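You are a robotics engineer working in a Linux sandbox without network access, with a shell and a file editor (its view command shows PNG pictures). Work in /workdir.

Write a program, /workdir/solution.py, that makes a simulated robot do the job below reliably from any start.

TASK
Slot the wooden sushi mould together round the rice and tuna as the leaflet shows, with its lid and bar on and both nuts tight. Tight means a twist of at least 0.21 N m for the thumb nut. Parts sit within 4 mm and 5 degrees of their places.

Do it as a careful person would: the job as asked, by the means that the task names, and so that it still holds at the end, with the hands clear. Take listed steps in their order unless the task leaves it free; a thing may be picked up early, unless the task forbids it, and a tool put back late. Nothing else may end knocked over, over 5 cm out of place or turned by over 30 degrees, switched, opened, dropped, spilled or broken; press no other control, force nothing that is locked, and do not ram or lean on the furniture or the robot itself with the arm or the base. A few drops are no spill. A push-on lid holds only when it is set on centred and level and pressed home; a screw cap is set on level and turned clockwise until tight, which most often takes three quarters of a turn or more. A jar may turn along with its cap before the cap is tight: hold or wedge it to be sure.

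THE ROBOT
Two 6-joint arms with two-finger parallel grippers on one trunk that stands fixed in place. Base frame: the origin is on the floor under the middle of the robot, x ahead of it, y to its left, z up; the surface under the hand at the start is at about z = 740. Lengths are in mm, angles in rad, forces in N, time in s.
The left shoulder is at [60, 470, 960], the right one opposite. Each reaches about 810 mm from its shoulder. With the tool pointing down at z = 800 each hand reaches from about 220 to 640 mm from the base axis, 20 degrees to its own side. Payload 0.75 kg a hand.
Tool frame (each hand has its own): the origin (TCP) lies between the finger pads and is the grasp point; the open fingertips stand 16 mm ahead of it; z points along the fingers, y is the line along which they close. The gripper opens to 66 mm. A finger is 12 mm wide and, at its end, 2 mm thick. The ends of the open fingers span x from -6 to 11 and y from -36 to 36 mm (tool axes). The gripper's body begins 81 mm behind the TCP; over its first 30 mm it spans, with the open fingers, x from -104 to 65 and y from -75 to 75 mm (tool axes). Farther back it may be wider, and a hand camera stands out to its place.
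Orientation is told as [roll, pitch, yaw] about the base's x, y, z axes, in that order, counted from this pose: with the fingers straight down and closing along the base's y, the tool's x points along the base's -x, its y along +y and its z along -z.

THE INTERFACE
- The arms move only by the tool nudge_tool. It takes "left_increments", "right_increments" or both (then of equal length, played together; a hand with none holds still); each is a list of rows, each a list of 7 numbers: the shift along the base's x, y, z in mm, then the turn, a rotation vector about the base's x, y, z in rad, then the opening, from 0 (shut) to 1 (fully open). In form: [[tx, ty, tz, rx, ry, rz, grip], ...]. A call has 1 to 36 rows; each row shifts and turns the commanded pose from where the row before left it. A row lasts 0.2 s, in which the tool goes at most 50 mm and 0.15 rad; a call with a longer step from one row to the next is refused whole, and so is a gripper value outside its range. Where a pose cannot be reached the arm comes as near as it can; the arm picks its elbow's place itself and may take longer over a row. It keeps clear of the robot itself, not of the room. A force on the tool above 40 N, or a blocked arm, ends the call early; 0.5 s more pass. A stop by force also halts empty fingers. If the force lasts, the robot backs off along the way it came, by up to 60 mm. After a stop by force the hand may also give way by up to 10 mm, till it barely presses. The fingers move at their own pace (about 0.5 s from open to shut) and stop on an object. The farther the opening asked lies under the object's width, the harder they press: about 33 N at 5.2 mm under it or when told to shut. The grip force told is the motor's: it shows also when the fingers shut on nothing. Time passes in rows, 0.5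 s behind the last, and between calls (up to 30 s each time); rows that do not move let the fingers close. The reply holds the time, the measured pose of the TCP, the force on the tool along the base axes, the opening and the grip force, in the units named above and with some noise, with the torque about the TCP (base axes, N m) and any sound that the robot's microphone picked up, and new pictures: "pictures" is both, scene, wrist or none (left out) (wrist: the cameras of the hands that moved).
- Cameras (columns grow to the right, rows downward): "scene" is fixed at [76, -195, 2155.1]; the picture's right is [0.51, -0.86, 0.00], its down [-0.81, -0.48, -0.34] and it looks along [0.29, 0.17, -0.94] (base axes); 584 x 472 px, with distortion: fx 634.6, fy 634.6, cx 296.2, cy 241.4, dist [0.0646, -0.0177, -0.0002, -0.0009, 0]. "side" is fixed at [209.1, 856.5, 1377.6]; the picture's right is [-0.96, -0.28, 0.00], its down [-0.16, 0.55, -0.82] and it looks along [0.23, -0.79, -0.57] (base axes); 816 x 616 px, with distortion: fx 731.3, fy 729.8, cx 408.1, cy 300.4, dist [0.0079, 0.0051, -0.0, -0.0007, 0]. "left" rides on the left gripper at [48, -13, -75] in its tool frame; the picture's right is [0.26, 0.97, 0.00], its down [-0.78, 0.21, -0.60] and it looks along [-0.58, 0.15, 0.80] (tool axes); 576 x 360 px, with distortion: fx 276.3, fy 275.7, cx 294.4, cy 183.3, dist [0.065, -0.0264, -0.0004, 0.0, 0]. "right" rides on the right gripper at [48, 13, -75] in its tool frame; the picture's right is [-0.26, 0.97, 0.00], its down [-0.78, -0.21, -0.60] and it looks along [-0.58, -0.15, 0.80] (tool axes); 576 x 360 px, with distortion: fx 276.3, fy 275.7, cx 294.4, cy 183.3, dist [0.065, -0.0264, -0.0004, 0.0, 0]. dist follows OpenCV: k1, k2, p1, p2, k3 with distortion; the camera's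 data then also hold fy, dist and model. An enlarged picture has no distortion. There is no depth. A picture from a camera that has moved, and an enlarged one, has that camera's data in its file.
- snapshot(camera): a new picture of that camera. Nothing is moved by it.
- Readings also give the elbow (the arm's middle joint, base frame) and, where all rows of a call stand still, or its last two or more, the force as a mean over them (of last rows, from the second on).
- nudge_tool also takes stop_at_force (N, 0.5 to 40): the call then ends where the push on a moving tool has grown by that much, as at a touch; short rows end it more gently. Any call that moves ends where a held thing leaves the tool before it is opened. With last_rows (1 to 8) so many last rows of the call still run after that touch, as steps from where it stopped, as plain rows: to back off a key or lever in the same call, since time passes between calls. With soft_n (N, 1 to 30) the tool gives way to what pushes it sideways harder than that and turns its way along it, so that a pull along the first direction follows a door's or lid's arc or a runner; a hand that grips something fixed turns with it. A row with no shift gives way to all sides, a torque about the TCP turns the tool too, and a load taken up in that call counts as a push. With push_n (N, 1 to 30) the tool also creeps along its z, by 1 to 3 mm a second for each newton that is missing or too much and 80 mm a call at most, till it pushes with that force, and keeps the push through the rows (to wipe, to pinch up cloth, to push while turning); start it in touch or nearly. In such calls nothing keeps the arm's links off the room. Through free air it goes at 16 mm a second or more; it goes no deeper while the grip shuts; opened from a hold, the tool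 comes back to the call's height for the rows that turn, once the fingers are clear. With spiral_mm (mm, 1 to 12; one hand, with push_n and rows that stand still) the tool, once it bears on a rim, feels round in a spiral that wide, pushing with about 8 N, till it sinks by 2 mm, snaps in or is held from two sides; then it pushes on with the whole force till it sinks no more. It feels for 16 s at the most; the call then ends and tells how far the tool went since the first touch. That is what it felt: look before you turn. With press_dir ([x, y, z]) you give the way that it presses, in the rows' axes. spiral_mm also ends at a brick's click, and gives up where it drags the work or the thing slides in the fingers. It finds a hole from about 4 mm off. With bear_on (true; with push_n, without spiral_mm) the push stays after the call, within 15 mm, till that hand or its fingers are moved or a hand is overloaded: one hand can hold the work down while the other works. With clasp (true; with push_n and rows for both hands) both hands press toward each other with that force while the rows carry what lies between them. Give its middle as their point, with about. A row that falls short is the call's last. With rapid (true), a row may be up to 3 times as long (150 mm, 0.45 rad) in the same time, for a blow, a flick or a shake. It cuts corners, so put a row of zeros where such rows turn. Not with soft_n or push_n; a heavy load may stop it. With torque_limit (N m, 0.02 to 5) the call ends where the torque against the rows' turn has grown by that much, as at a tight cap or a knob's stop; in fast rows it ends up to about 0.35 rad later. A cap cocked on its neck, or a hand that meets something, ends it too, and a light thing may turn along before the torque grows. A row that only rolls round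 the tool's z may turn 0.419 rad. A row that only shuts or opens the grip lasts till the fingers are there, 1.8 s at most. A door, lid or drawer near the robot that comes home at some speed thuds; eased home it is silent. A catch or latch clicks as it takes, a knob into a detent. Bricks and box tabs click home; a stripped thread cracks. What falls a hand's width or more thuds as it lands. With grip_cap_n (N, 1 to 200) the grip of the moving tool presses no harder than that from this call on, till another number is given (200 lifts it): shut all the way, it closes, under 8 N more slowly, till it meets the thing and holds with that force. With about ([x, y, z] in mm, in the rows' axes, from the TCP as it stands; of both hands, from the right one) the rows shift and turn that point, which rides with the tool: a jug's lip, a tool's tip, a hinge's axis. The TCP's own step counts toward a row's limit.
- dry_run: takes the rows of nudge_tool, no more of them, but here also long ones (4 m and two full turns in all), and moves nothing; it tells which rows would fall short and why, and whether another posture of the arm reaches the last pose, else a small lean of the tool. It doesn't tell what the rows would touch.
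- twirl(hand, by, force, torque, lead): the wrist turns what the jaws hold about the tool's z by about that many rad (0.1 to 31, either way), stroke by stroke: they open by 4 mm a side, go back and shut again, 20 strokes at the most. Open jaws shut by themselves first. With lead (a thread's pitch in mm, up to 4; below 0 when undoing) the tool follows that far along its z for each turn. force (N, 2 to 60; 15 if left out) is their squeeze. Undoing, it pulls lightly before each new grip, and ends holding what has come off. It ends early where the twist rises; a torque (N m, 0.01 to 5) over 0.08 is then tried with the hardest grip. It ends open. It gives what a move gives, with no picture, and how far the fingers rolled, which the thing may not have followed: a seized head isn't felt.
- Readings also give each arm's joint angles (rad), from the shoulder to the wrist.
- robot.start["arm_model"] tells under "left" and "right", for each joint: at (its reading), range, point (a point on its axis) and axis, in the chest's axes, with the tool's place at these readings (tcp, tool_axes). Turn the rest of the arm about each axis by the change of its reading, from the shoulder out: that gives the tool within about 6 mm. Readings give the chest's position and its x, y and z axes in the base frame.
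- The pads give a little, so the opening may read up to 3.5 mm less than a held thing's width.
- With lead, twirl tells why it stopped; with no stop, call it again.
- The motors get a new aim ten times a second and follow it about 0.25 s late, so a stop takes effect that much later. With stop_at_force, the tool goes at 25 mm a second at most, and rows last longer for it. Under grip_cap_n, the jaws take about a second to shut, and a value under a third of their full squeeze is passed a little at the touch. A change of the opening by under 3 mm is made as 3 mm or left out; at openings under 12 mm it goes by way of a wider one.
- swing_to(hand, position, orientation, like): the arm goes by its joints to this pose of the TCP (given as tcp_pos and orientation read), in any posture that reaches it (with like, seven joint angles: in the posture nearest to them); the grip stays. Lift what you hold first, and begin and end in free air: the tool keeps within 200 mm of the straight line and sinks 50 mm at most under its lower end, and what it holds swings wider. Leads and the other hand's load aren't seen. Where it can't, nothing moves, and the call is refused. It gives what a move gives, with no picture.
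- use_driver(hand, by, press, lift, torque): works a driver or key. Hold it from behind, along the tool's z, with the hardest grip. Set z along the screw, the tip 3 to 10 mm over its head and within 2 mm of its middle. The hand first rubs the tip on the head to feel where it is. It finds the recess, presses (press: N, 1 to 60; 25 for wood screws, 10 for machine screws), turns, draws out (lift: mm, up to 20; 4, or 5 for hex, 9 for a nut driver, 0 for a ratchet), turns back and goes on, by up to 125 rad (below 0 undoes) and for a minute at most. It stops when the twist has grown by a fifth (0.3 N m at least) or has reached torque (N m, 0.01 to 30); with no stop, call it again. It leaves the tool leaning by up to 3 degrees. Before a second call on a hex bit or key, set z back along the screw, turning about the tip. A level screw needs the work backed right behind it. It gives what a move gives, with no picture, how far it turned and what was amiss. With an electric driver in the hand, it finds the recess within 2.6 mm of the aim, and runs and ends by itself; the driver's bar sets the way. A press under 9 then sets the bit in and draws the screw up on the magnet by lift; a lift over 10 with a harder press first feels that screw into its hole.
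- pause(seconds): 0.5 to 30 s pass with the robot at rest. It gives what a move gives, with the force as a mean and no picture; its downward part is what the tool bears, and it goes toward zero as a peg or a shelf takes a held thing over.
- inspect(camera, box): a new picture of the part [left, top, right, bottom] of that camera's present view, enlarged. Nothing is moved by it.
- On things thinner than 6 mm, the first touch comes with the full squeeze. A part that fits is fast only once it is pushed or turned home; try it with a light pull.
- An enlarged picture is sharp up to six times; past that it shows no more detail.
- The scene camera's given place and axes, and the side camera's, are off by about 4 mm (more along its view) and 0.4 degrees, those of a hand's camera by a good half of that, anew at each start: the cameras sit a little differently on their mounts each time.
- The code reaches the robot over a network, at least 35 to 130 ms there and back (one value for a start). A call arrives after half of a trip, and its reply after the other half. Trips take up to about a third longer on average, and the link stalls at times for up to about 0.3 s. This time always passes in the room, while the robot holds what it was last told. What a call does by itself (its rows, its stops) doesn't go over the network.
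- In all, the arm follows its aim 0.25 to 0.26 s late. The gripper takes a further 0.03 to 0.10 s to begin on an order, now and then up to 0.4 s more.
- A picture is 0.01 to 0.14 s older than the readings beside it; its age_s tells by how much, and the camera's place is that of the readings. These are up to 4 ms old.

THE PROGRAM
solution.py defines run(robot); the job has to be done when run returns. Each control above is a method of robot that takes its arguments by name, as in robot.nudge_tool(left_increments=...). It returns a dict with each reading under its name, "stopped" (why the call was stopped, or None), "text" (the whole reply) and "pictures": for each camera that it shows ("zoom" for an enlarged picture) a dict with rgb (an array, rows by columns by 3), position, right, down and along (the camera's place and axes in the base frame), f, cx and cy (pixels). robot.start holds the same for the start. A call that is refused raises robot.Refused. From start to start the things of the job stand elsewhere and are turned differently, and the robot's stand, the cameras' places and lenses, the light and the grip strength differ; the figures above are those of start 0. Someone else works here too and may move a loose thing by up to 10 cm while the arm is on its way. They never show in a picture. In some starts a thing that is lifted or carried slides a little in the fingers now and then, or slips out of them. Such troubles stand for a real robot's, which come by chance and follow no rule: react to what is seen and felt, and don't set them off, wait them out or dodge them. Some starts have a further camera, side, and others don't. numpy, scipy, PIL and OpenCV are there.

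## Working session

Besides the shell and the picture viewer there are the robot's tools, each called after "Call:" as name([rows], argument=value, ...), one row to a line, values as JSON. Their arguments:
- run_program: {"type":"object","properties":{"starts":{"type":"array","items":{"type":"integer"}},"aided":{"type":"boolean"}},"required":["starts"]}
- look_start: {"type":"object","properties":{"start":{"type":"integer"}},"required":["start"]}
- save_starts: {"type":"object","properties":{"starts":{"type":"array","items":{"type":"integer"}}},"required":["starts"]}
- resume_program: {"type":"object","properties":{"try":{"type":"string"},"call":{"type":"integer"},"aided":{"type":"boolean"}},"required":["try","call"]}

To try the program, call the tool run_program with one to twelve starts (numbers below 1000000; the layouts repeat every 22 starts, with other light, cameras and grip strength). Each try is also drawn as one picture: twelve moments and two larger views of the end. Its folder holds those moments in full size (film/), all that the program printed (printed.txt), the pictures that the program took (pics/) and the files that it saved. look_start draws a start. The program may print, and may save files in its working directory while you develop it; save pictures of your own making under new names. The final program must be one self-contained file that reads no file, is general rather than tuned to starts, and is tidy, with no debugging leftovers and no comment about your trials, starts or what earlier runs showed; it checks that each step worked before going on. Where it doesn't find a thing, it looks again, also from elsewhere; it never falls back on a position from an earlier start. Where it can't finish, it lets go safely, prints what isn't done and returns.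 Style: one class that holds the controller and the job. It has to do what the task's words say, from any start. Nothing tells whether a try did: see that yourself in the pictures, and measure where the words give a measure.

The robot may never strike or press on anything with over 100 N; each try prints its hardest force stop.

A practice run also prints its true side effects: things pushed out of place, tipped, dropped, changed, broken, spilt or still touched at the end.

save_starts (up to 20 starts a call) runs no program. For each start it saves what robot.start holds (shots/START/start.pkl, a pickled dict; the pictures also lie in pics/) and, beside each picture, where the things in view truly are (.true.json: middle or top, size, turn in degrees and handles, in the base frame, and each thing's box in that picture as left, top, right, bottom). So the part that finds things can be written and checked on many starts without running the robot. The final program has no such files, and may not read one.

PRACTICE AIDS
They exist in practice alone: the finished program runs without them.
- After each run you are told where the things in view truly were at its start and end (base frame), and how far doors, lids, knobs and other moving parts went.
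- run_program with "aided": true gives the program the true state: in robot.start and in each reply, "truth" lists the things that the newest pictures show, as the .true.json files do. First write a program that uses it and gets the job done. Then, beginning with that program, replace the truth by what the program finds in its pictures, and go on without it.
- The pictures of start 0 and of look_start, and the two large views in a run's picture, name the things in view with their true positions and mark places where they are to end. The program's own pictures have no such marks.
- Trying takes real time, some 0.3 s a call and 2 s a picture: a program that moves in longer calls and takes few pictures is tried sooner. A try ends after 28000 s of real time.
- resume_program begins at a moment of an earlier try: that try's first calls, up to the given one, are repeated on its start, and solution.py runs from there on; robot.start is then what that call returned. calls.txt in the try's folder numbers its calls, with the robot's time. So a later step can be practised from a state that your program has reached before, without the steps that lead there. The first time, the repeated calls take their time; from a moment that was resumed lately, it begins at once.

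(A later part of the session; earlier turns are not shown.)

```bash
cd /workdir; cat dev/src/g_job.py
```

```text
    # -------------------------------------------------------------- the nuts

    def round_nut(self, arm, nut, roll, rise=0.0):
        """The hand's pose round a nut on its stud, with the wrist rolled so far clockwise from its middle."""
        hand = self.where(self.base) @ pinch(nut.seat.step.goal[:3, 3] + Z * (FINGERTIP[2] + 0.5 + rise), 0, 0)
        return hand @ pose(turn=Z * (roll - self.clockwise(arm)[5] * self.aim(arm, hand)[5]))

    def clockwise(self, arm):
        """The change of the joints that rolls the hand clockwise by one rad."""
        return np.eye(6)[5] * np.sign(forward(arm.chain, arm.angles)[1][5, 5])

    def roll(self, arm, by, **options):
        path = arm.target + np.outer(np.linspace(0, by, int(abs(by) / 0.135) + 2)[1:], self.clockwise(arm))
        return self.follow(arm, list(path), 0, **options)

    def grip_nut(self, arm, nut, roll, squeeze):
        """Centres the fingers on the nut, so that they do not push the mould, and shuts them."""
        for attempt in range(6):
            hand = self.round_nut(arm, nut, roll)
            miss = np.abs((self.where(arm) - hand)[:3, 3])
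            self.log('  centre', miss)
            if (miss < np.array([0.7, 0.7, 1.5]) * (1 + attempt / 4)).all():
                break
            self.glide(arm, hand, 15 * Z, learn=0.008)
        self.set_grip(arm, 0, squeeze)
        if not 26 < arm.gap < 32:
            raise Setback('the fingers do not hold the nut')

    def twist(self, arm):
        return abs(np.dot(self.reply[arm.name + '_moment'], arm.reading[:3, 2]))

    def bears_twist(self, arm):
        """Twists the gripped nut on in small steps; True as soon as it stands a tight nut's twist."""
        for _ in range(14):
            self.follow(arm, [arm.target + 0.014 * self.clockwise(arm)] * 3, 0)
            twists = [self.twist(arm)]
            while np.mean(twists) > TIGHT and len(twists) < 3:
                self.take(self.robot.pause(seconds=0.5))
                twists.append(self.twist(arm))
            self.log('    twist', np.round(twists, 2).tolist(), round(arm.angles[5], 3))
            if np.mean(twists) > TIGHT:
                return True
        return False

    def screw_tight(self, nut):
        """Turns a nut down in strokes until it resists, and then tries its twist with the hardest grip."""
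        arm = min(self.arms, key=lambda each: self.strain(each, self.round_nut(each, nut, 0), 100))
        gap, resists = HOLDS['nut'].width + OPENING, 0
        self.watch(self.other(arm))
        self.set_grip(arm, gap)
        self.travel(arm, self.round_nut(arm, nut, -STROKE, 35))
        self.look(arm.camera)
        for stroke in range(16):
            if resists:
                self.grip_nut(arm, nut, 0.2 * resists - STROKE, 200)
                if self.bears_twist(arm):
                    break
                resists -= 1
                self.set_grip(arm, gap)
                self.roll(arm, -0.4)
                continue
            self.grip_nut(arm, nut, -STROKE, 22)
            resists = 0 if self.roll(arm, 2 * STROKE, torque_limit=0.15) else 3
            self.log('STROKE', stroke, resists, round(arm.angles[5], 2), arm.gap, self.twist(arm), self.reply[arm.name + '_contact_force'])
            self.set_grip(arm, gap)
            if resists:
                self.go(arm, lifted(self.where(arm), 40))
                self.travel(arm, self.round_nut(arm, nut, 0.2 * resists - STROKE, 35))
                self.jolt()
                self.check_base(arm)
                self.look(arm.camera)
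            else:
                self.roll(arm, -2 * STROKE)
        else:
            # Upside down, a nut drops over the thread and spins on the bar.
            self.place(nut, self.base, level(nut.model, nut.seat.step.goal[:3, 3] - THREAD * Z, 0, 2), spread(0.5, 0.5))
            nut.seat = None
            raise Setback('the nut does not get tight')
        self.set_grip(arm, gap)
        self.withdraw(arm)
        nut.seat.goal = lifted(nut.seat.step.goal, -THREAD)
        self.place(nut, self.base, lifted(nut.seat.goal, THREAD / 3), spread((0.3, 0.3, THREAD / 2), 0.3))
        self.jolt()
        self.check_base(arm)
        found = self.inspect_work(arm, nut)
        self.log('TIGHT', found, self.relation(self.base, nut)[0][:3, 3])

    # -------------------------------------------------------------- taking stock

    def tour(self, arm, stops):
        """Takes the hand's camera round the table, to so many places."""
        places = [(450, 0, 2.2), (520, 300, 2.9), (380, 280, 1.0), (300, 0, 1.6), (600, 120, 2.6), (620, 450, 3.1),
                  (450, 480, 3.1), (280, 400, 2.4), (270, 180, 1.2)]
        for x, y, azimuth in places[stops]:
            self.park(self.other(arm))
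            self.stand_by(arm, self.view_pose(arm, np.array([x, y * arm.side, TABLE + 20]), arm.side * azimuth, 1.0, 360))
            yield arm.camera

    def calibrate(self):
        """Finds the parts through the scene camera, and learns each arm's errors from how they look through its own."""
        self.park_both()
        view = self.overview(self.scene)
        for part in list(self.lost):
            self.search(part, self.clues(view, part), view, closely=False)
            if self.board in self.lost:
                raise Setback('the board is not to be seen')
            view.frame, view.free = self.where(self.scene), self.free_pixels(view, self.scene)
        self.overview(self.scene)
        for arm in self.arms:
            self.find_fingertips(arm, self.photograph(arm.camera))
            for camera in self.tour(arm, slice(3)):
                self.look(camera)
            self.log(arm.name, self.state[arm.bias] * 57.3, 'doubt', np.sqrt(np.diag(self.doubt)[arm.bias]) * 57.3)
        self.clips = [(CLIPS[part.name], self.relation(self.board, part)[0]) for part in self.parts if part.name in CLIPS]
        self.calibrated = True

    def track_down(self, part):
        """Looks closely for a lost part where it was last and where its colour shows, if need be from all round."""
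        last, tried = self.where(part), []
        place = np.r_[apply(last, part.model.middle)[:2], TABLE]
        clues = [Record(score=0.3, place=place, turn=heading(last[:, 0]), quarters=lie(last), scatter=25)] * bool(part.parent)
        self.park_both()
        for camera in itertools.chain([self.scene], *(self.tour(arm, slice(None)) for arm in self.arms)):
            view = self.overview(camera)
            clues += [clue for clue in self.clues(view, part) if all(norm(clue.place - each.place) > 30 for each in tried)]
            self.search(part, clues, view, closely=True)
            clues, tried = [], tried + clues
            if part not in self.lost:
                break
        self.park_both()
        free = [turned for seat in SEATS if seat.kind == part.name and not self.occupant(seat) for turned in self.turns(seat)]
        for seat in free if part in self.parts else ():
            if (np.abs(self.astray(part, seat)).max(0) < (seat.slack + 2, seat.slack + 2, max(seat.entry - 4, 4))).all():
                self.log('ADOPTED', part.name)
                self.attach(part, self.base)
                part.seat = seat
                break

    def recheck(self):
        """Makes sure that the loosely fitting parts of the last steps still sit right."""
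        done = [part for part in map(self.occupant, SEATS) if part and part.done]
        for part in [part for part in done[-3:] if part.seat.slack < 4]:
            for arm in self.arms:
                self.watch(arm)
            seen = [self.sight(camera, part, SETTLED, self.corners([part], 40))
                    for camera in (self.left.camera, self.right.camera, self.scene)]
            self.log('RECHECK', part.name, seen, np.abs(self.astray(part, part.seat)).max(0))
            part.doubtful = False in seen and True not in seen or not self.sits(part, 1.5)
        for part in done:
            if any(each.doubtful and each.name != part.name for each in done[:done.index(part)]):
                part.doubtful = True

    def find_all(self):
        """Sees to it that the place of every part is known."""
        def find_missing():
            for part in [part for part in self.parts if part.doubtful or part.seat and not part.done]:
                self.lose(part)
            for part in [part for part in self.lost if part not in sought]:
                sought.append(part)
                self.track_down(part)

        sought, fresh = [], not self.calibrated
        if fresh:
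            self.calibrate()
        find_missing()
        if not fresh:
            self.park_both()
            for part in [self.base, *self.loose()]:
                if part not in sought:
                    part.doubtful = self.sight(self.scene, part, NUDGED, self.corners([part], 60)) is False
            self.recheck()
            find_missing()

    def free_hands(self):
        """Puts down what a hand holds, notes what has slipped from it, and lifts the hands clear."""
        for arm in self.arms:
            part = arm.held
            if part and self.holding(arm):
                self.go(arm, lifted(self.where(arm), 30), pace=4)
                self.put_aside(arm, self.next_seat())
            elif part:
                arm.held, part.model = None, MODELS[part.name]
                self.lose(part)
        for arm in self.arms:
            if self.where(arm)[2, 3] < TABLE + 180:
                self.set_grip(arm, min(arm.gap + RELEASE, FULL_GAP))
                self.withdraw(arm)

    # -------------------------------------------------------------- the job

    def occupant(self, seat):
        return next((part for part in self.parts if part.seat and part.seat.step is seat), None)

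    def next_seat(self):
        return next((seat for seat in SEATS if not (self.occupant(seat) and self.occupant(seat).done)), None)

    def loose(self):
        return [part for part in self.parts if not part.seat and part not in (self.board, self.base)]

    def over_base(self, part, margin=0):
        points = apply(self.relation(self.base, part)[0], part.model.probes)
        return (np.abs(points[:, :2]) < self.base.model.high[:2] + margin).all(1).any()

    def sits(self, part, leeway):
        miss = np.abs(self.astray(part, part.seat)).max(0)
        self.log('  sits', part.name, miss)
        return miss[:2].max() < part.seat.slack + leeway and miss[2] < 3.5

    def install(self, seat):
        """Takes the nearest part that suits the seat into it, or to where it can be taken better.

        What lies loose on the mould comes first, and is put aside if it is not for this seat.
        """
        place = (self.where(self.base) @ seat.goal)[:3, 3]
        parts = sorted(filter(self.over_base, self.loose()), key=lambda each: -self.corners([each])[:, 2].mean())
        parts += sorted((part for part in self.loose() if part.name == seat.kind),
                        key=lambda each: norm(self.where(each)[:3, 3] - place) + 300 * each.failures)
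        missing = [part.name for part in self.lost if part.parent and self.over_base(part, 30)] + [seat.kind] * (not parts)
        if missing:
            raise Setback(f'the {missing[0]} is not to be found')
        part, suits = parts[0], parts[0].name == seat.kind
        seat = seat if suits else next(each for each in SEATS if each.kind == part.name)
        plan = self.plan(part, seat)
        part.failures, part.doubtful = part.failures + 1, True
        if not plan:
            self.shove(part)
            self.find_all()
            return
        arm, grasp, turning = plan
        self.watch(self.other(arm))
        self.pick(arm, part, grasp)
        part.failures, part.doubtful = 0, False
        arm = self.hand_over(arm, seat) if turning else arm
        if suits and not arm.grasp.quarters:
            self.deliver(arm, seat)
        else:
            self.put_aside(arm, seat)

    def finish(self, part, tries):
        """Makes a part that is in its seat fast; one that sits badly counts as loose again."""
        if part.name == 'nut':
            self.screw_tight(part)
        elif part.name == 'bar':
            self.press_home(part)
        elif 'wall' in part.name:
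            for wall in [part, *(each for each in self.parts if 'wall' in each.name and each.done)]:
                self.press_home(wall)
        miss = np.abs(self.astray(part, part.seat)).max(0)
        part.done = self.sits(part, min(0.2 * tries, 1))
        self.log('FINISH', part.name, part.done, miss)
        if not part.done and part.name != 'nut' and (miss[:2].max() > part.seat.slack + 2 or part.name in ('rice', 'tuna', 'lid')):
            part.seat = None
        elif not part.done and tries % 2:
            raise Setback(f'the {part.name} is not home')

    def assemble(self):
        """Goes through the steps that are left."""
        if self.base in self.lost:
            raise Setback('the base is not to be found')
        for _ in range(4):
            if not any(part.seat for part in self.parts) and not self.base_is_ready():
                self.slide_base()
        self.mark('ready')
        while seat := self.next_seat():
            self.tries[seat] += 1
            if self.tries[seat] % 8 == 0:
                raise Setback(f'the {seat.kind} will not sit right')
            if self.occupant(seat):
                self.finish(self.occupant(seat), self.tries[seat] - 2)
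                self.mark(f'seat{SEATS.index(seat)}')
            else:
                self.install(seat)

    def mark(self, *a):
        pass

    def work(self):
        """Does the job; after a setback it frees its hands, takes stock and goes on."""
        for arm in self.arms:
            self.anchor(arm)
        setbacks = collections.Counter()
        while max(setbacks.values(), default=0) < PATIENCE:
            try:
                self.free_hands()
                self.find_all()
                self.assemble()
                break
            except (Setback, self.robot.Refused, ValueError) as setback:
                print(f'Setback: {setback}.')
                self.log('SETBACK', setback)
                self.mark('setback%d' % sum(setbacks.values()))
                setbacks[self.next_seat()] += 1
        for _ in range(3):
            with contextlib.suppress(Setback, self.robot.Refused):
                self.free_hands()
                self.park_both()
                break
        left = SEATS[SEATS.index(self.next_seat()):] if self.next_seat() else []
        print(f'Not done: {", ".join(seat.kind for seat in left)}.' if left else 'The mould is together and both nuts are tight.')


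def run(robot):
    MouldBuilder(robot).work()
```

```bash
cd /workdir; cat dev/src/a_geometry.py dev/src/b_vision.py
```

```text
import collections
import contextlib
import functools
import itertools

import cv2
import numpy as np
from scipy.linalg import block_diag
from scipy.optimize import linprog
from scipy.spatial.transform import Rotation

X, Y, Z = np.eye(3)
SIGNS = np.array(list(itertools.product((-1, 1), repeat=3)))


class Record:
    """A few named values."""

    def __init__(self, **values):
        vars(self).update(values)


class Setback(Exception):
    """A step has not worked."""


# ------------------------------------------------------------------ poses (4 x 4, mm)

def pose(place=(0, 0, 0), turn=(0, 0, 0)):
    """The pose with this origin and this rotation vector or matrix."""
    out, turn = np.eye(4), np.array(turn, float)
    out[:3, :3] = turn if turn.ndim == 2 else cv2.Rodrigues(turn)[0]
    out[:3, 3] = place
    return out


def lifted(frame, rise):
    return pose(Z * rise) @ frame


def inverse(frame):
    return pose(-frame[:3, :3].T @ frame[:3, 3], frame[:3, :3].T)


def rotvec(matrix):
    return Rotation.from_matrix(matrix[:3, :3]).as_rotvec()


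def offset(start, end):
    """Shift and turn from one pose to another, in the axes of the first."""
    step = inverse(start) @ end
    return np.r_[step[:3, 3], rotvec(step)]


def moved(frame, step):
    """The pose after a shift and turn in its own axes."""
    return frame @ pose(step[:3], step[3:])


def carried(frame):
    """The matrix that takes small steps of a parent to those of this child frame."""
    back = frame[:3, :3].T
    return np.block([[back, back @ np.cross(frame[:3, 3], np.eye(3))], [np.zeros((3, 3)), back]])


def apply(frame, points):
    return np.asarray(points, float) @ frame[:3, :3].T + frame[:3, 3]


def norm(vectors):
    return np.linalg.norm(vectors, axis=-1)


def unit(vectors):
    return vectors / (norm(vectors)[..., None] + 1e-12)


def heading(vector):
    return np.arctan2(vector[1], vector[0])


def wrap(angle, period=2 * np.pi):
    return (angle + period / 2) % period - period / 2


def spread(shift, turn):
    """The covariance of a pose, from deviations in mm and degrees."""
    return np.diag(np.r_[np.ones(3) * shift, np.ones(3) * np.radians(turn)] ** 2)


def bent(start, end, bends, count):
    """Points along curves from start to end; each row of bends tells how one of them bulges near either end."""
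    share = np.linspace(0, 1, count)[:, None]
    return start + share * (end - start) + np.c_[3 * share * (1 - share) ** 2, 3 * share ** 2 * (1 - share)] @ bends.reshape(-1, 2, 3)


def least(costs, scatter, random):
    """The numbers, within about this scatter of zero, that cost least; costs takes many rows of them at once."""
    middle = 0 * scatter
    for _ in range(6):
        tries = middle + scatter * random.standard_normal((120, len(scatter)))
        best = tries[np.argsort(costs(tries))[:15]]
        middle, scatter = best.mean(0), best.std(0) + 3
    return best[0]


# ------------------------------------------------------------------ solids and their edges

SPACING = 2.5


def strung(start, end):
    """Evenly spaced points between two ends."""
    count = max(1, round(norm(end - start) / SPACING))
    return start + np.outer((np.arange(count) + 0.5) / count, end - start)


def wedge(corners, bevel=0.0):
    """A convex six-sided piece, from its corners in the order of SIGNS."""
    planes, edges = {}, []
    for axis, sign in itertools.product(range(3), (-1, 1)):
        face = corners[SIGNS[:, axis] == sign]
        normal = unit(np.cross(face[3] - face[0], face[2] - face[1]))
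        normal *= np.sign(normal @ (face.mean(0) - corners.mean(0)))
        planes[axis, sign] = np.r_[normal, -normal @ face.mean(0)]
    for one, two in itertools.combinations(planes, 2):
        if one[0] != two[0]:
            start, end = corners[(SIGNS[:, one[0]] == one[1]) & (SIGNS[:, two[0]] == two[1])]
            trim = (bevel + 0.3) * unit(end - start)
            edges.append([[*point, *planes[one][:3], *planes[two][:3]] for point in strung(start + trim, end - trim)])
    return Record(planes=np.array(list(planes.values())), edges=edges, bevel=bevel, corners=corners, round=False)


def block(length, width, bottom, top, x=0.0, y=0.0, bevel=0.0):
    return wedge((x, y, (bottom + top) / 2) + SIGNS * (length, width, top - bottom) / 2, bevel)


def rod(diameter, bottom, top, x=0.0, bevel=0.0):
    """An upright cylinder."""
    count = max(16, round(np.pi * diameter / SPACING))
    angles = np.arange(count) * 2 * np.pi / count
    radials = np.c_[np.cos(angles), np.sin(angles), np.zeros(count)]
    sides = np.c_[radials, -diameter / 2 * np.cos(np.pi / count) - x * radials[:, 0]]
    edges = [[[*(diameter / 2 * radial + (x, 0, height)), *end, *radial] for radial in arc]
             for height, end in ((bottom, -Z), (top, Z)) for arc in np.array_split(radials, 4)]
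    return Record(planes=np.r_[sides, [[0, 0, -1, bottom], [0, 0, 1, -top]]], edges=edges, bevel=bevel,
                  corners=block(diameter, diameter, bottom, top, x).corners, round=True)


def clearance(model, points):
    """About how far each point lies outside the solid (below zero: inside)."""
    return np.min([(points @ piece.planes[:, :3].T + piece.planes[:, 3]).max(-1) for piece in model.pieces], 0)


def solid(pieces, holes=(), creased=True, rough=0.3):
    """A solid, with points along its edges and the normals of the two faces at each.

    Of a solid that is not creased only the silhouette shows in pictures. Its true edges may lie
    as far from these as it is rough.
    """
    model = Record(pieces=pieces, creased=creased, rough=rough)
    edges = [(edge, piece.bevel, index >= len(pieces)) for index, piece in enumerate([*pieces, *holes])
             for edge in piece.edges]
    rows = np.array([[*row, bevel, bore, number] for number, (edge, bevel, bore) in enumerate(edges) for row in edge])
    points, first, second, bore = rows[:, :3], rows[:, 3:6], rows[:, 6:9], rows[:, 10] > 0
    probes = points + 0.2 * np.array([first - second, second - first, first + second])
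    keep = (clearance(model, probes) > 0).all(0) | bore
    model.points, model.first, model.second = points[keep], first[keep], np.where(bore[:, None], -second, second)[keep]
    model.bevel, model.bore, model.edge = rows[keep, 9], bore[keep], rows[keep, 11].astype(int)
    corners = np.concatenate([piece.corners for piece in pieces])
    model.low, model.high = corners.min(0), corners.max(0)
    model.middle, model.size = (model.low + model.high) / 2, model.high - model.low
    model.box = model.middle + SIGNS * model.size / 2
    model.probes = np.concatenate([model.points[::max(3, len(model.points) // 300)],
                                   *(piece.corners for piece in pieces if not piece.round)])
    grid = np.array(list(itertools.product(*map(np.linspace, model.low, model.high, (model.size / 5).clip(3, 10).astype(int)))))
    model.stuff = grid[clearance(model, grid) < 0.1]
    return model


def separation(one, two, frame):
    """About how far apart two solids are, up to 30 mm, given the second one's pose in the first."""
    least = 30.0
    if norm(apply(frame, two.middle) - one.middle) < (norm(one.size) + norm(two.size)) / 2 + least:
        for model, points in ((one, apply(frame, two.probes)), (two, apply(inverse(frame), one.probes))):
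            points = points[(np.abs(points - model.middle) < model.size / 2 + least).all(1)]
            least = clearance(model, points).min(initial=least) if len(points) else least
    return least


def hides(model, eye, points, margin=0.0):
    """Which of the points the solid, grown by the margin, hides from the eye (all in its frame)."""
    hidden = np.zeros(len(points), bool)
    for piece in model.pieces:
        normals, levels = piece.planes[:, :3], piece.planes[:, 3] - margin + 0.3 * piece.bevel
        start, slope = points @ normals.T + levels, (eye - points) @ normals.T
        share = -start / np.where(np.abs(slope) < 1e-9, 1e-9, slope)
        entering = slope <= -1e-9
        hidden |= np.where(entering, share, 0).max(1) < np.where(entering, 1, share).min(1).clip(max=1)
    return hidden


def tops(model, frame, points):
    """The height of the solid, which has this pose, over each point; zero beside it."""
    found, feet = np.zeros(len(points)), apply(inverse(frame), points[:, :2] @ (X, Y))
    for piece in model.pieces:
        slope = piece.planes[:, :3] @ frame[2, :3] + 1e-9
        heights = -(feet @ piece.planes[:, :3].T + piece.planes[:, 3]) / slope
        top = heights[:, slope > 0].min(1)
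        found = np.maximum(found, top * (heights[:, slope < 0].max(1) < top))
    return found


def lie(frame):
    """The quarter turns about its length (0 to 3) in which a solid with this pose lies."""
    return round(np.arctan2(frame[2, 1], frame[2, 2]) / (np.pi / 2)) % 4


def leaning(frame):
    """By what angle a solid with this pose is off lying level on any of its sides."""
    return np.arccos(np.abs(frame[2, :3]).max().clip(max=1))


def level(model, place, turn, quarters=0):
    """The pose of a solid that lies level, with the middle of its underside at this place."""
    frame = pose(turn=X * quarters * np.pi / 2) @ pose(-model.middle)
    return pose(place, Z * turn) @ lifted(frame, -apply(frame, model.box)[:, 2].min())


def outline(model, eye):
    """The edges that face the eye, as rows of a point, the edge's direction, its number and its roughness."""
    sight = unit(eye - model.points)
    facing = np.c_[(sight * model.first).sum(1), (sight * model.second).sum(1)]
    along, normal = unit(np.cross(model.first, model.second)), unit(model.first + model.second)
    grazing = unit(np.cross(along, sight))
    grazing *= np.sign((grazing * normal).sum(1))[:, None]
    rim = (facing.min(1) < 0.05) & ~model.bore
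    normal = np.where(rim[:, None], grazing, normal)
    points = model.points + model.bevel[:, None] * (normal - model.first - model.second)
    keep = (np.where(model.bore, facing[:, 0], facing.max(1)) > 0.05) & (rim | model.creased)
    parts = [np.c_[points, along, model.edge, normal][keep]]
    for piece in model.pieces:
        middle, half = piece.corners.mean(0), np.ptp(piece.corners, axis=0) / 2
        away = norm((eye - middle)[:2])
        for side in (-1, 1) if piece.round and away > 1.2 * half[0] else ():
            radial = pose(turn=Z * (heading(eye - middle) + side * np.arccos(half[0] / away)))[:3, 0]
            flank, reach = middle + half[0] * radial, Z * (half[2] - piece.bevel - 0.5)
            number = model.edge.max() + len(parts)
            parts.append([[*point, *Z, number, *radial] for point in strung(flank - reach, flank + reach)])
    rows = np.concatenate(parts)
    rows = rows[~hides(model, eye, rows[:, :3] + 0.3 * rows[:, 7:], -0.1), :7]
    return np.c_[rows, np.full(len(rows), model.rough)]


# ------------------------------------------------------------------ finding a solid's edges in a picture

def picture_frame(picture):
    axes = np.c_[picture['right'], picture['down'], picture['along']]
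    return pose(picture['position'], Rotation.from_matrix(axes).as_matrix())


def make_view(picture):
    """An undistorted picture as log brightness and two colour differences, so that edges count by contrast."""
    mixing = np.array([[0.58, 0.58, 0.58], [1.2, -1.2, 0], [0.7, 0.7, -1.4]], np.float32)
    image = cv2.GaussianBlur(np.log(picture['rgb'].astype(np.float32) + 25) @ mixing.T, (0, 0), 0.9)
    return Record(rgb=picture['rgb'], image=image, frame=picture_frame(picture), f=picture['f'],
                  centre=np.array([picture['cx'], picture['cy']]), size=np.array(image.shape[1::-1]))


def project(view, points):
    """Pixels of points given in the camera's frame."""
    return view.f * points[..., :2] / np.maximum(points[..., 2:], 1e-3) + view.centre


def in_picture(view, points, border=3):
    pixels = project(view, points)
    return (points[..., 2] > 20) & ((pixels > border) & (pixels < view.size - 1 - border)).all(-1)


def sample(image, pixels):
    flat = pixels.astype(np.float32).reshape(len(pixels), -1, 2)
    values = cv2.remap(image, flat[..., 0], flat[..., 1], cv2.INTER_LINEAR, borderMode=cv2.BORDER_REPLICATE)
    return values.reshape(pixels.shape[:-1] + image.shape[2:])


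def crossings(view, frame, edges):
    """Pixels of edge points, a stride across the edge at each, and the strides that a step of the solid moves it."""
    points, along = edges[:, :3], edges[:, 3:6]
    seen = apply(frame, points)
    pixels = project(view, seen)
    across = unit(project(view, apply(frame, points + 0.1 * along)) - pixels)[:, ::-1] * (-1, 1)
    slope = np.c_[across * view.f, -((pixels - view.centre) * across).sum(1)] / seen[:, 2:] @ frame[:3, :3]
    stride = (edges[:, 7:] * view.f / seen[:, 2:]).clip(1)
    return pixels, across * stride, np.c_[slope, np.cross(points, slope)] / stride


def edge_strengths(view, pixels, across, steps):
    """How clearly (0 to 1) an edge of the expected direction lies at each step across."""
    lines = pixels[:, None] + steps[None, :, None] * across[:, None]
    aside = across[:, None, ::-1] * (-2.5, 2.5)
    one, two, three = (np.gradient(sample(view.image, lines + side * aside), 0.5, axis=1) for side in (-1, 0, 1))
    power = ((one + two + three) ** 2).sum(2)
    peak = (power > np.roll(power, 1, 1)) & (power >= np.roll(power, -1, 1))
    peak[:, [0, -1]] = False
    agreed = np.maximum((one * three).sum(2), 0)
    rival = cv2.dilate(agreed, np.ones((1, 21)))
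    return peak * agreed / (agreed + 0.025 ** 2 + 0.1 * rival)


def fit_edges(view, frames, edges, doubt, random):
    """Fits the poses of solids in the camera's frame, given guesses and their joint covariance.

    Many guesses climb to ever sharper edges at once, and the best is refined. The result tells the
    poses, their covariance, and for each solid the share of its edges that the picture bears out.
    """
    guesses, firmness = frames, np.linalg.inv(doubt)
    owner = np.concatenate([np.full(len(each), index) for index, each in enumerate(edges)])
    fellows = np.concatenate([np.bincount(number)[number] for number in (each[:, 6].astype(int) for each in edges)])
    rough = np.concatenate([each[:, 7] * view.f / apply(frame, each[:, :3])[:, 2] for frame, each in zip(frames, edges)])
    noise, share = 0.6 ** 2 + fellows * rough.clip(0.3, 1) ** 2, 1 / np.sqrt(fellows)
    rows, blur = np.arange(len(owner)), 100.0
    for scatter in (1.0, 0.3, 0.0):
        pixels, across, jacobians = zip(*(crossings(view, frame, each) for frame, each in zip(frames, edges)))
        pixels, across, jacobian = np.concatenate(pixels), np.concatenate(across), block_diag(*jacobians)
        blur = min(blur / 4, np.percentile(np.sqrt(((jacobian @ doubt) * jacobian).sum(1)), 90))
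        reach = round(3 * blur) + 4
        steps = np.arange(-reach, reach + 0.1, 0.5)
        strength = edge_strengths(view, pixels, across, steps)
        home = np.concatenate([offset(frame, guess) for frame, guess in zip(frames, guesses)])
        count = int(min(15 * blur ** 2, 400)) if scatter and blur > 0.8 else 1
        tries = scatter * random.standard_normal((count, len(home))) @ np.linalg.cholesky(doubt).T
        tries[0] = 0
        gain = np.linalg.inv(0.6 * (jacobian.T / noise) @ jacobian + firmness)
        for width in [each for each in (8.0, 4.0, 2.0) if each < blur] + [1.2, 0.8]:
            kernel = np.exp(-0.5 * ((steps[:, None] - steps) / width) ** 2)
            mass = strength @ kernel
            pull = ((strength * steps) @ kernel - mass * steps) / (mass + 0.25) / noise[:, None]
            for _ in range(5):
                index = (2 * (tries @ jacobian.T + reach) + 0.5).astype(int).clip(0, len(steps) - 1)
                tries += (pull[rows, index] @ jacobian - (tries - home) @ firmness) @ gain
        found = mass[rows, index].clip(max=1)
        best = np.argmax(found @ share - 0.25 * (((tries - home) @ firmness) * (tries - home)).sum(1))
        frames = [moved(frame, step) for frame, step in zip(frames, tries[best].reshape(-1, 6))]
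    found = found[best]
    return Record(frames=frames, support=np.bincount(owner, found * share) / np.bincount(owner, share),
                  doubt=np.linalg.inv((jacobian.T * (found / (found + 0.25) / noise)) @ jacobian + firmness),
                  found=found, pixels=pixels)


# ------------------------------------------------------------------ finding a solid anywhere on the table

TABLE, CELL = 740.0, 2.0
GRID = np.stack(np.meshgrid(np.arange(170, 800, CELL), np.arange(-650, 650, CELL)), -1)


def from_above(view, frame, image, height):
    """A picture's values over the cells of the table, for what lies at this height; zero outside it."""
    points = apply(inverse(frame), np.dstack([GRID, np.full(GRID.shape[:2], TABLE + height)]))
    return (sample(image.astype(np.float32), project(view, points)).T * in_picture(view, points, 0).T).T


def over(cells, points):
    """The values of a map of the table under these points."""
    return sample(cells, (points[..., :2] - GRID[0, 0]) / CELL)


def widened(relief, reach):
    """A map of heights with all on it grown by so many mm."""
    return cv2.dilate(relief, cv2.getStructuringElement(cv2.MORPH_ELLIPSE, (2 * round(reach / CELL) + 1,) * 2))


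def settle(model, places, turns, relief, random):
    """The poses in which a solid comes to rest on a map of heights, from these turns with its middle over these places."""
    def heights(matrices):
        points = (np.r_[model.probes[::2], model.stuff] - model.middle) @ matrices.transpose(0, 2, 1)
        return (over(relief, points + places[:, None]) - points[..., 2]).max(1)

    lowest = heights(turns)
    for size in np.geomspace(0.15, 0.005, 50):
        tries = Rotation.from_rotvec(size * random.standard_normal(places.shape) * (1, 1, 0)).as_matrix() @ turns
        reached = heights(tries)
        turns, lowest = np.where((reached < lowest)[:, None, None], tries, turns), np.minimum(reached, lowest)
    return np.array([pose((*place[:2], height), turn) for place, height, turn in zip(places, lowest, turns)]) @ pose(-model.middle)


def likeness(view, frame, free, colour):
    """How much (0 to 1) each pixel has this colour, which is told against that of the table in the free pixels."""
    cells = from_above(view, frame, view.image, 0)[(from_above(view, frame, free, 0) > 0.9) & (GRID[..., 0] < 700)]
    if len(cells) < 100:
        return 0 * free
    table = np.median(cells[cells[:, 2] >= np.percentile(cells[:, 2], 90) - 0.25], 0)
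    leeway = np.array([0.2, 0.025, 0.06]) + 0.2 * np.abs(colour)
    return 1 / (1 + (((view.image - table - colour) / leeway) ** 2).mean(2)) ** 2


def blots(cells, length, width, rounded):
    """Where the map is high inside an outline of this size and low round it, as (score, x, y, turn), best first."""
    half = np.hypot(length, width) / 2 + 10
    x, y = np.meshgrid(*[np.arange(-(half // CELL), half // CELL + 1) * CELL] * 2)
    turns = np.linspace(0, np.pi, 1 if rounded else int(np.clip(2 * length / min(width, 20), 12, 60)), endpoint=False)
    scores = []
    for turn in turns:
        along, across = x * np.cos(turn) + y * np.sin(turn), y * np.cos(turn) - x * np.sin(turn)
        ends, flanks = (np.hypot(x, y) - length / 2,) * 2 if rounded else (abs(along) - length / 2, abs(across) - width / 2)
        outside = np.maximum(ends, flanks)
        rim = (outside > 1) & (outside < 9)
        inner, *outer = (mask / mask.sum() for mask in (outside < -1, rim & (ends >= flanks), rim & (flanks >= ends)))
        scores.append(cv2.filter2D(cells, -1, inner - 0.3 * outer[0] - 0.5 * outer[1], borderType=cv2.BORDER_CONSTANT))
    best, turn, found = np.max(scores, 0).ravel(), turns[np.argmax(scores, 0)].ravel(), []
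    places = GRID.reshape(-1, 2) @ (1, 1j)
    while len(found) < 3 and best.max() > 0.05:
        index = best.argmax()
        found.append((best[index], places[index].real, places[index].imag, turn[index]))
        away = (places - places[index]) * np.exp(-1j * turn[index])
        best[(abs(away.real) < length / 2 + 8) & (abs(away.imag) < width / 2 + 12)] = 0
    return found
```

```bash
cd /workdir; cat dev/src/c_models.py
```

```text
# ------------------------------------------------------------------ the parts (origin under the middle, x lengthwise)

POST, STUD_TOP = 126.0, 132.0


def slotted(length, slot, slot_side):
    """A wall with two cross slots, cut from above (slot_side 1) or from below (-1)."""
    spine, teeth = ((0, 24.5), (24.5, 50)) if slot_side > 0 else ((25.5, 50), (0, 25.5))
    tooth = length / 2 - slot - 6.6
    return solid([block(length, 12, *spine), block(2 * slot - 13.2, 12, *teeth)]
                 + [block(tooth, 12, *teeth, x=side * (length - tooth) / 2) for side in (-1, 1)])


def mould_base():
    pieces = [block(290, 130, 0, 2), block(288, 127, 2, 19.8, bevel=1.5), block(159, 49, 17, 28, bevel=1.5)]
    for side in (-1, 1):
        pieces += [block(120, 10, 17, 27.5, y=43 * side, bevel=1.5), block(28, 80, 17, 27.3, x=POST * side, bevel=1),
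                   rod(17, 27.3, 96, POST * side), rod(8, 96, STUD_TOP, POST * side, bevel=1)]
    return solid(pieces)


def food(width):
    return {'rice': solid([block(155, width - 0.5, 0, 24, bevel=5)], creased=False, rough=1.0),
            'tuna': solid([block(76, width, 0, 11, bevel=2)], rough=0.4)}


SQUEEZED = food(44.4)
MODELS = {
    'base': mould_base(),
    **food(46),
    'long wall': slotted(220, 86, 1),
    'end wall': slotted(110, 31, -1),
    'lid': solid([block(157, 48, 0, 14, bevel=1.5), block(70, 24, 11, 32, bevel=1.5)]),
    'bar': solid([block(290, 26, 0, 14)], [rod(9.6, 0, 14, POST * side) for side in (-1, 1)]),
    'nut': solid([rod(24, 0, 5), rod(30, 3.8, 14.8), rod(28.2, 10, 16)], [rod(8.4, 0, 16)]),
    'board': solid([block(800, 300, 0, 9, bevel=2)]),
}
CLIPS = {kind: solid([block(12, 6, 0, 6, x=span * x, y=9.5 * y) for x, y, _ in SIGNS[::2]])
         for kind, span in (('long wall', 55), ('end wall', 47))}
# How a part looks from above, largest first: its colour against the table's, the height of its widest face,
# and the turns about its length (in quarters) in which it may lie.
LOOKS = {kind: Record(colour=np.array(colour), top=top, lies=lies) for kind, (colour, top, lies) in {
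    'board': ((-0.7, -0.27, -0.57), 9, [0]), 'base': ((0.45, -0.11, -0.13), 20, [0]),
    'bar': ((-0.58, 0.09, -0.05), 14, [0, 1]), 'rice': ((0.75, -0.22, -0.44), 24, [0, 1]),
    'lid': ((0.3, -0.1, -0.08), 14, [0, 2, 1, 3]), 'long wall': ((0.55, -0.12, -0.17), 50, [0, 1, 3]),
    'end wall': ((-0.04, 0.14, 0.14), 50, [0, 1, 3]), 'tuna': ((-0.65, 0.75, 0), 11, [0]),
    'nut': ((-0.85, 0.06, 0.7), 16, [0, 2, 1, 3])}.items()}
# Where the fingers take an upright part: how far from its middle at most, and what counts as far; its width
# there, the lowest place for their tips and the top; and how hard they squeeze (N). A part that has fallen
# over is taken by its body, so far aside that the other hand can take it from there.
HOLDS = {kind: Record(**dict(zip(('reach', 'lever', 'width', 'low', 'top', 'squeeze', 'body', 'aside'), values)))
         for kind, values in {
             'rice': (20, 6, 46, 9, 24, 4, 24, 25), 'tuna': (12, 20, 46, 2.5, 11, 4, 11, 20),
             'long wall': (60, 15, 12, 40, 50, 200, 50, 40), 'end wall': (36, 7, 12, 35, 50, 200, 50, 17),
             'lid': (24, 20, 24, 19, 32, 200, 14, 50), 'bar': (120, 15, 26, 3, 14, 200, 14, 40),
             'nut': (0, 1, 30, 4, 16, 200, 16, 0)}.items()}


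def seat_at(kind, place, entry, fit, slack=8.0, lead=(0, 0, 25), spin=0.0, floor=0.0, clear=0, ledge=0):
    """A part's place on the base.

    It comes by way of lead and is aligned within fit while it is clear of all; at the height of entry it
    begins to go in, at that of a ledge it may catch, and it has to end within slack. The fingertips stay
    above the floor.
    """
    return Record(kind=kind, goal=pose(place, Z * spin), entry=entry, hover=max(entry, clear) + 4, fit=fit,
                  slack=slack, lead=np.array(lead), floor=floor, ledge=ledge)


# The leaflet's steps, in their order.
SEATS = [seat_at('rice', (0, 0, 28), 0, 0.9, 1.8),
         *[seat_at('tuna', (38.8 * side, 0, 52), 0, 0.9, 2.2, (8 * side, 0, 25)) for side in (1, -1)],
         *[seat_at('long wall', (0, 31 * side, 20), 8, 0.7, 2.2, lead=(0, 12 * side, 40), floor=64.5) for side in (1, -1)],
         *[seat_at('end wall', (86 * side, 0, 20), 25, 0.8, spin=np.pi / 2, floor=66, clear=50) for side in (-1, 1)],
         seat_at('lid', (0, 0, 63), 7, 0.8, 3.0),
         seat_at('bar', (0, 0, 96), 36, 0.7, ledge=21),
         *[seat_at('nut', (POST * side, 0, 117), 15, 0.7) for side in (-1, 1)]]
# How far down a nut is screwed, the wrist's roll to each side in a stroke, and the twist that counts as tight,
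# with a margin for the wrist's friction.
THREAD, STROKE, TIGHT = 7.0, 2.7, 0.32
# What it costs to put a part down and take it anew, beside the costs of awkward grasps.
DETOUR = 6.0
# The shares of a part's edges that pictures have to bear out for it to count as found, and for the search to end.
FAIR, SURE = 0.5, 0.64
# How many setbacks in one step end the job.
PATIENCE = 6
# How a part may shift unseen: lying on the table and when let go (in its own axes), and held (in the hand's).
NUDGED, SETTLED, SLID = spread((7, 7, 1), (1, 1, 4)), spread(4, 3), spread((5, 0.5, 5), (1, 7, 1))
# How the base may slide on the table while a part is worked into it.
JOLTED = spread((2.5, 2.5, 0), (0, 0, 0.8))
# The table under the board with the leaflet leaning behind it (in the board's frame), and the robot's own deck.
DESK = solid([block(1600, 1000, -40, 0),
              wedge(np.array([[230 * x, 400 if y > 0 else 270 + 100 * z, 135 + 135 * z] for x, y, z in SIGNS], float))])
DECK = solid([block(500, 1200, 600, 825, x=-65)])


# ------------------------------------------------------------------ the arms

DOWN = np.diag([-1.0, 1.0, -1.0])
JOINTS = [0, 1, 3, 4, 5, 6]
FULL_GAP = 66.0
# How far each joint trails its command for friction and for the arm's weight, and the run it needs to slide evenly (rad).
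FRICTION, SAG, RUN_UP = np.array([2.3, 14, 7.3, 2.7, 3.8, 2.2]) / 1000, np.array([0, 20, 7.5, 0, 1, 0]) / 1000, 0.012
# What the model of the arm's errors leaves unexplained.
WANDER = spread(0.6, 0.15)
FINGERTIP = np.array([3.8, 0.0, 15.7])
# Sections through a finger: tool z, least and greatest x, inner and outer face beyond half the gap.
FINGER = np.array([[15.7, -1.2, 8.7, 0.0, 1.8], [-22, -14.0, 15.9, 3.4, 19.2],
                   [-50, -24, 29, 6, 28], [-81, -27, 26, 6, 28]])
HAND_BODY = solid([block(70, 150, -115, -81, x=-10), block(70, 44, -150, -83, x=-69),
                   block(30, 54, -112, -81, x=50), block(70, 54, -215, -115, x=-5)])
LINK = solid([block(90, 100, -45, 345)])
# The wrist in the tool's frame, how far from the shoulder it may go, and the elbow's least bend.
WRIST, STRETCH, LEAST_BEND = np.array([0, 0, -199.7]), 592.0, 0.31
# How much wider than a part the fingers open to take it, and to let it go.
OPENING, RELEASE = 16, 5


@functools.lru_cache(maxsize=None)
def fingers(gap, blunt=0.0):
    """Both fingers at this opening, less so many mm of the tips, which may brush what is near."""
    sections = FINGER.copy()
    sections[0] += blunt * (FINGER[1] - FINGER[0]) / (FINGER[0, 0] - FINGER[1, 0])
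    return solid([wedge(np.array([[ends[z][1 + x], side * (gap / 2 + ends[z][3 + y]), ends[z][0]]
                                  for x, y, z in SIGNS.clip(0)]))
                  for ends in zip(sections, sections[1:]) for side in (-1, 1)], creased=False)


def pinch(place, spin, pitch, roll=0.0):
    """A hand from above with its TCP at this place; pitch turns it about its closing line, roll across that."""
    return pose(place, Z * spin) @ pose(turn=X * roll) @ pose(turn=Y * pitch) @ pose(turn=DOWN)


def rank(part):
    return list(LOOKS).index(part.name)


def spins(kind):
    """The turns about its upright that leave a part looking the same."""
    count = 16 if kind == 'nut' else 2
    return np.arange(count) * 2 * np.pi / count


@functools.lru_cache(maxsize=None)
def grasps(kind, quarters=0):
    """Ways to take a part that lies so: the hand's pose in its frame before and after the fingers square it."""
    hold, found = HOLDS[kind], []
    pitches, rolls = np.linspace(-0.75, 0.75, 11), (0, -0.1, 0.1, -0.2, 0.2, -0.3, 0.3, -0.45, 0.45)
    frame, width, top, turns = np.eye(4), hold.width, hold.top, spins(kind)
    lows, shifts = {hold.low, top - 5.5 if 'wall' in kind else hold.low}, np.unique(np.linspace(-hold.reach, hold.reach, 9))
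    if quarters:
        width, top = np.roll((round(MODELS[kind].size[1]), hold.body), quarters).tolist()
        frame = pose(Z * hold.body / 2, -X * quarters * np.pi / 2) @ pose(-Z * top / 2)
        lows, shifts = {max(top - 16, 3), top - 6}, {0, -hold.aside, hold.aside, -hold.reach, hold.reach}
        turns = (0, np.pi) if quarters % 2 else turns
    elif kind == 'nut':
        pitches, rolls = np.linspace(-1.5, 1.5, 21), (0,)
    for spin, pitch, roll, shift, low in itertools.product(turns, pitches, rolls, shifts, lows):
        height, tips = low + 2.5 * abs(pitch) + abs(roll) * (width + OPENING) / 2, FINGERTIP
        if roll and height + abs(roll) * width / 2 > top - 2:
            continue
        if kind == 'nut' and not quarters:
            height, tips = 9.5, FINGERTIP * (min(abs(pitch) / 0.3, 1), 0, 1) - 5.5 * Z
        askew, square = (frame @ pinch((shift, 0, height), spin, pitch, each) @ pose(-tips) for each in (roll, 0))
        cost = 4 * pitch ** 2 + 15 * abs(roll) + abs(shift) / hold.lever + 9 * (low > min(lows))
        found += [Record(askew=askew, square=square, pitch=pitch, roll=roll, width=width, quarters=quarters,
                         aside=abs(shift) >= hold.aside, gap=width + opening, cost=cost + OPENING - opening)
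                  for opening in ((OPENING,) if roll else (OPENING, OPENING // 2))]
    return found


def within_reach(hand):
    """A hand's pose in its shoulder's frame, shifted level as far as the arm's length demands."""
    wrist = apply(hand, WRIST)
    excess = norm(wrist[:2]) - np.sqrt(max(STRETCH ** 2 - wrist[2] ** 2, 0))
    return pose(-max(excess, 0) * unit(wrist * (1, 1, 0))) @ hand


def forward(chain, angles):
    """The tool's pose, its steps per joint turn (in its own axes), and the joints' places."""
    frame, axes, places = np.eye(4), [], []
    for axis, point, turn in zip(chain.axes, chain.points, angles - chain.home):
        axes.append(frame[:3, :3] @ axis)
        places.append(apply(frame, point))
        rotation = cv2.Rodrigues(axis * turn)[0]
        frame = frame @ pose(point - rotation @ point, rotation)
    frame, axes, places = frame @ chain.tool, np.array(axes), np.array(places)
    return frame, np.r_[(np.cross(axes, frame[:3, 3] - places) @ frame[:3, :3]).T, (axes @ frame[:3, :3]).T], places


def solve(chain, frame, angles=None):
    """The joint angles that bring the tool to the pose, or as near as they can."""
    angles = (chain.home if angles is None else angles).copy()
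    scale = np.repeat((1.0, 200.0), 3)
    for _ in range(40):
        reached, jacobian, _ = forward(chain, angles)
        jacobian = jacobian * scale[:, None]
        step = np.linalg.solve(jacobian.T @ jacobian + np.eye(6), jacobian.T @ (offset(reached, frame) * scale))
        angles += step * min(1.0, 0.4 / (np.abs(step).max() + 1e-12))
        angles[2] = max(angles[2], chain.limits[2, 0])
        if np.abs(step).max() < 1e-5:
            break
    angles[5] = wrap(angles[5])
    return angles
```

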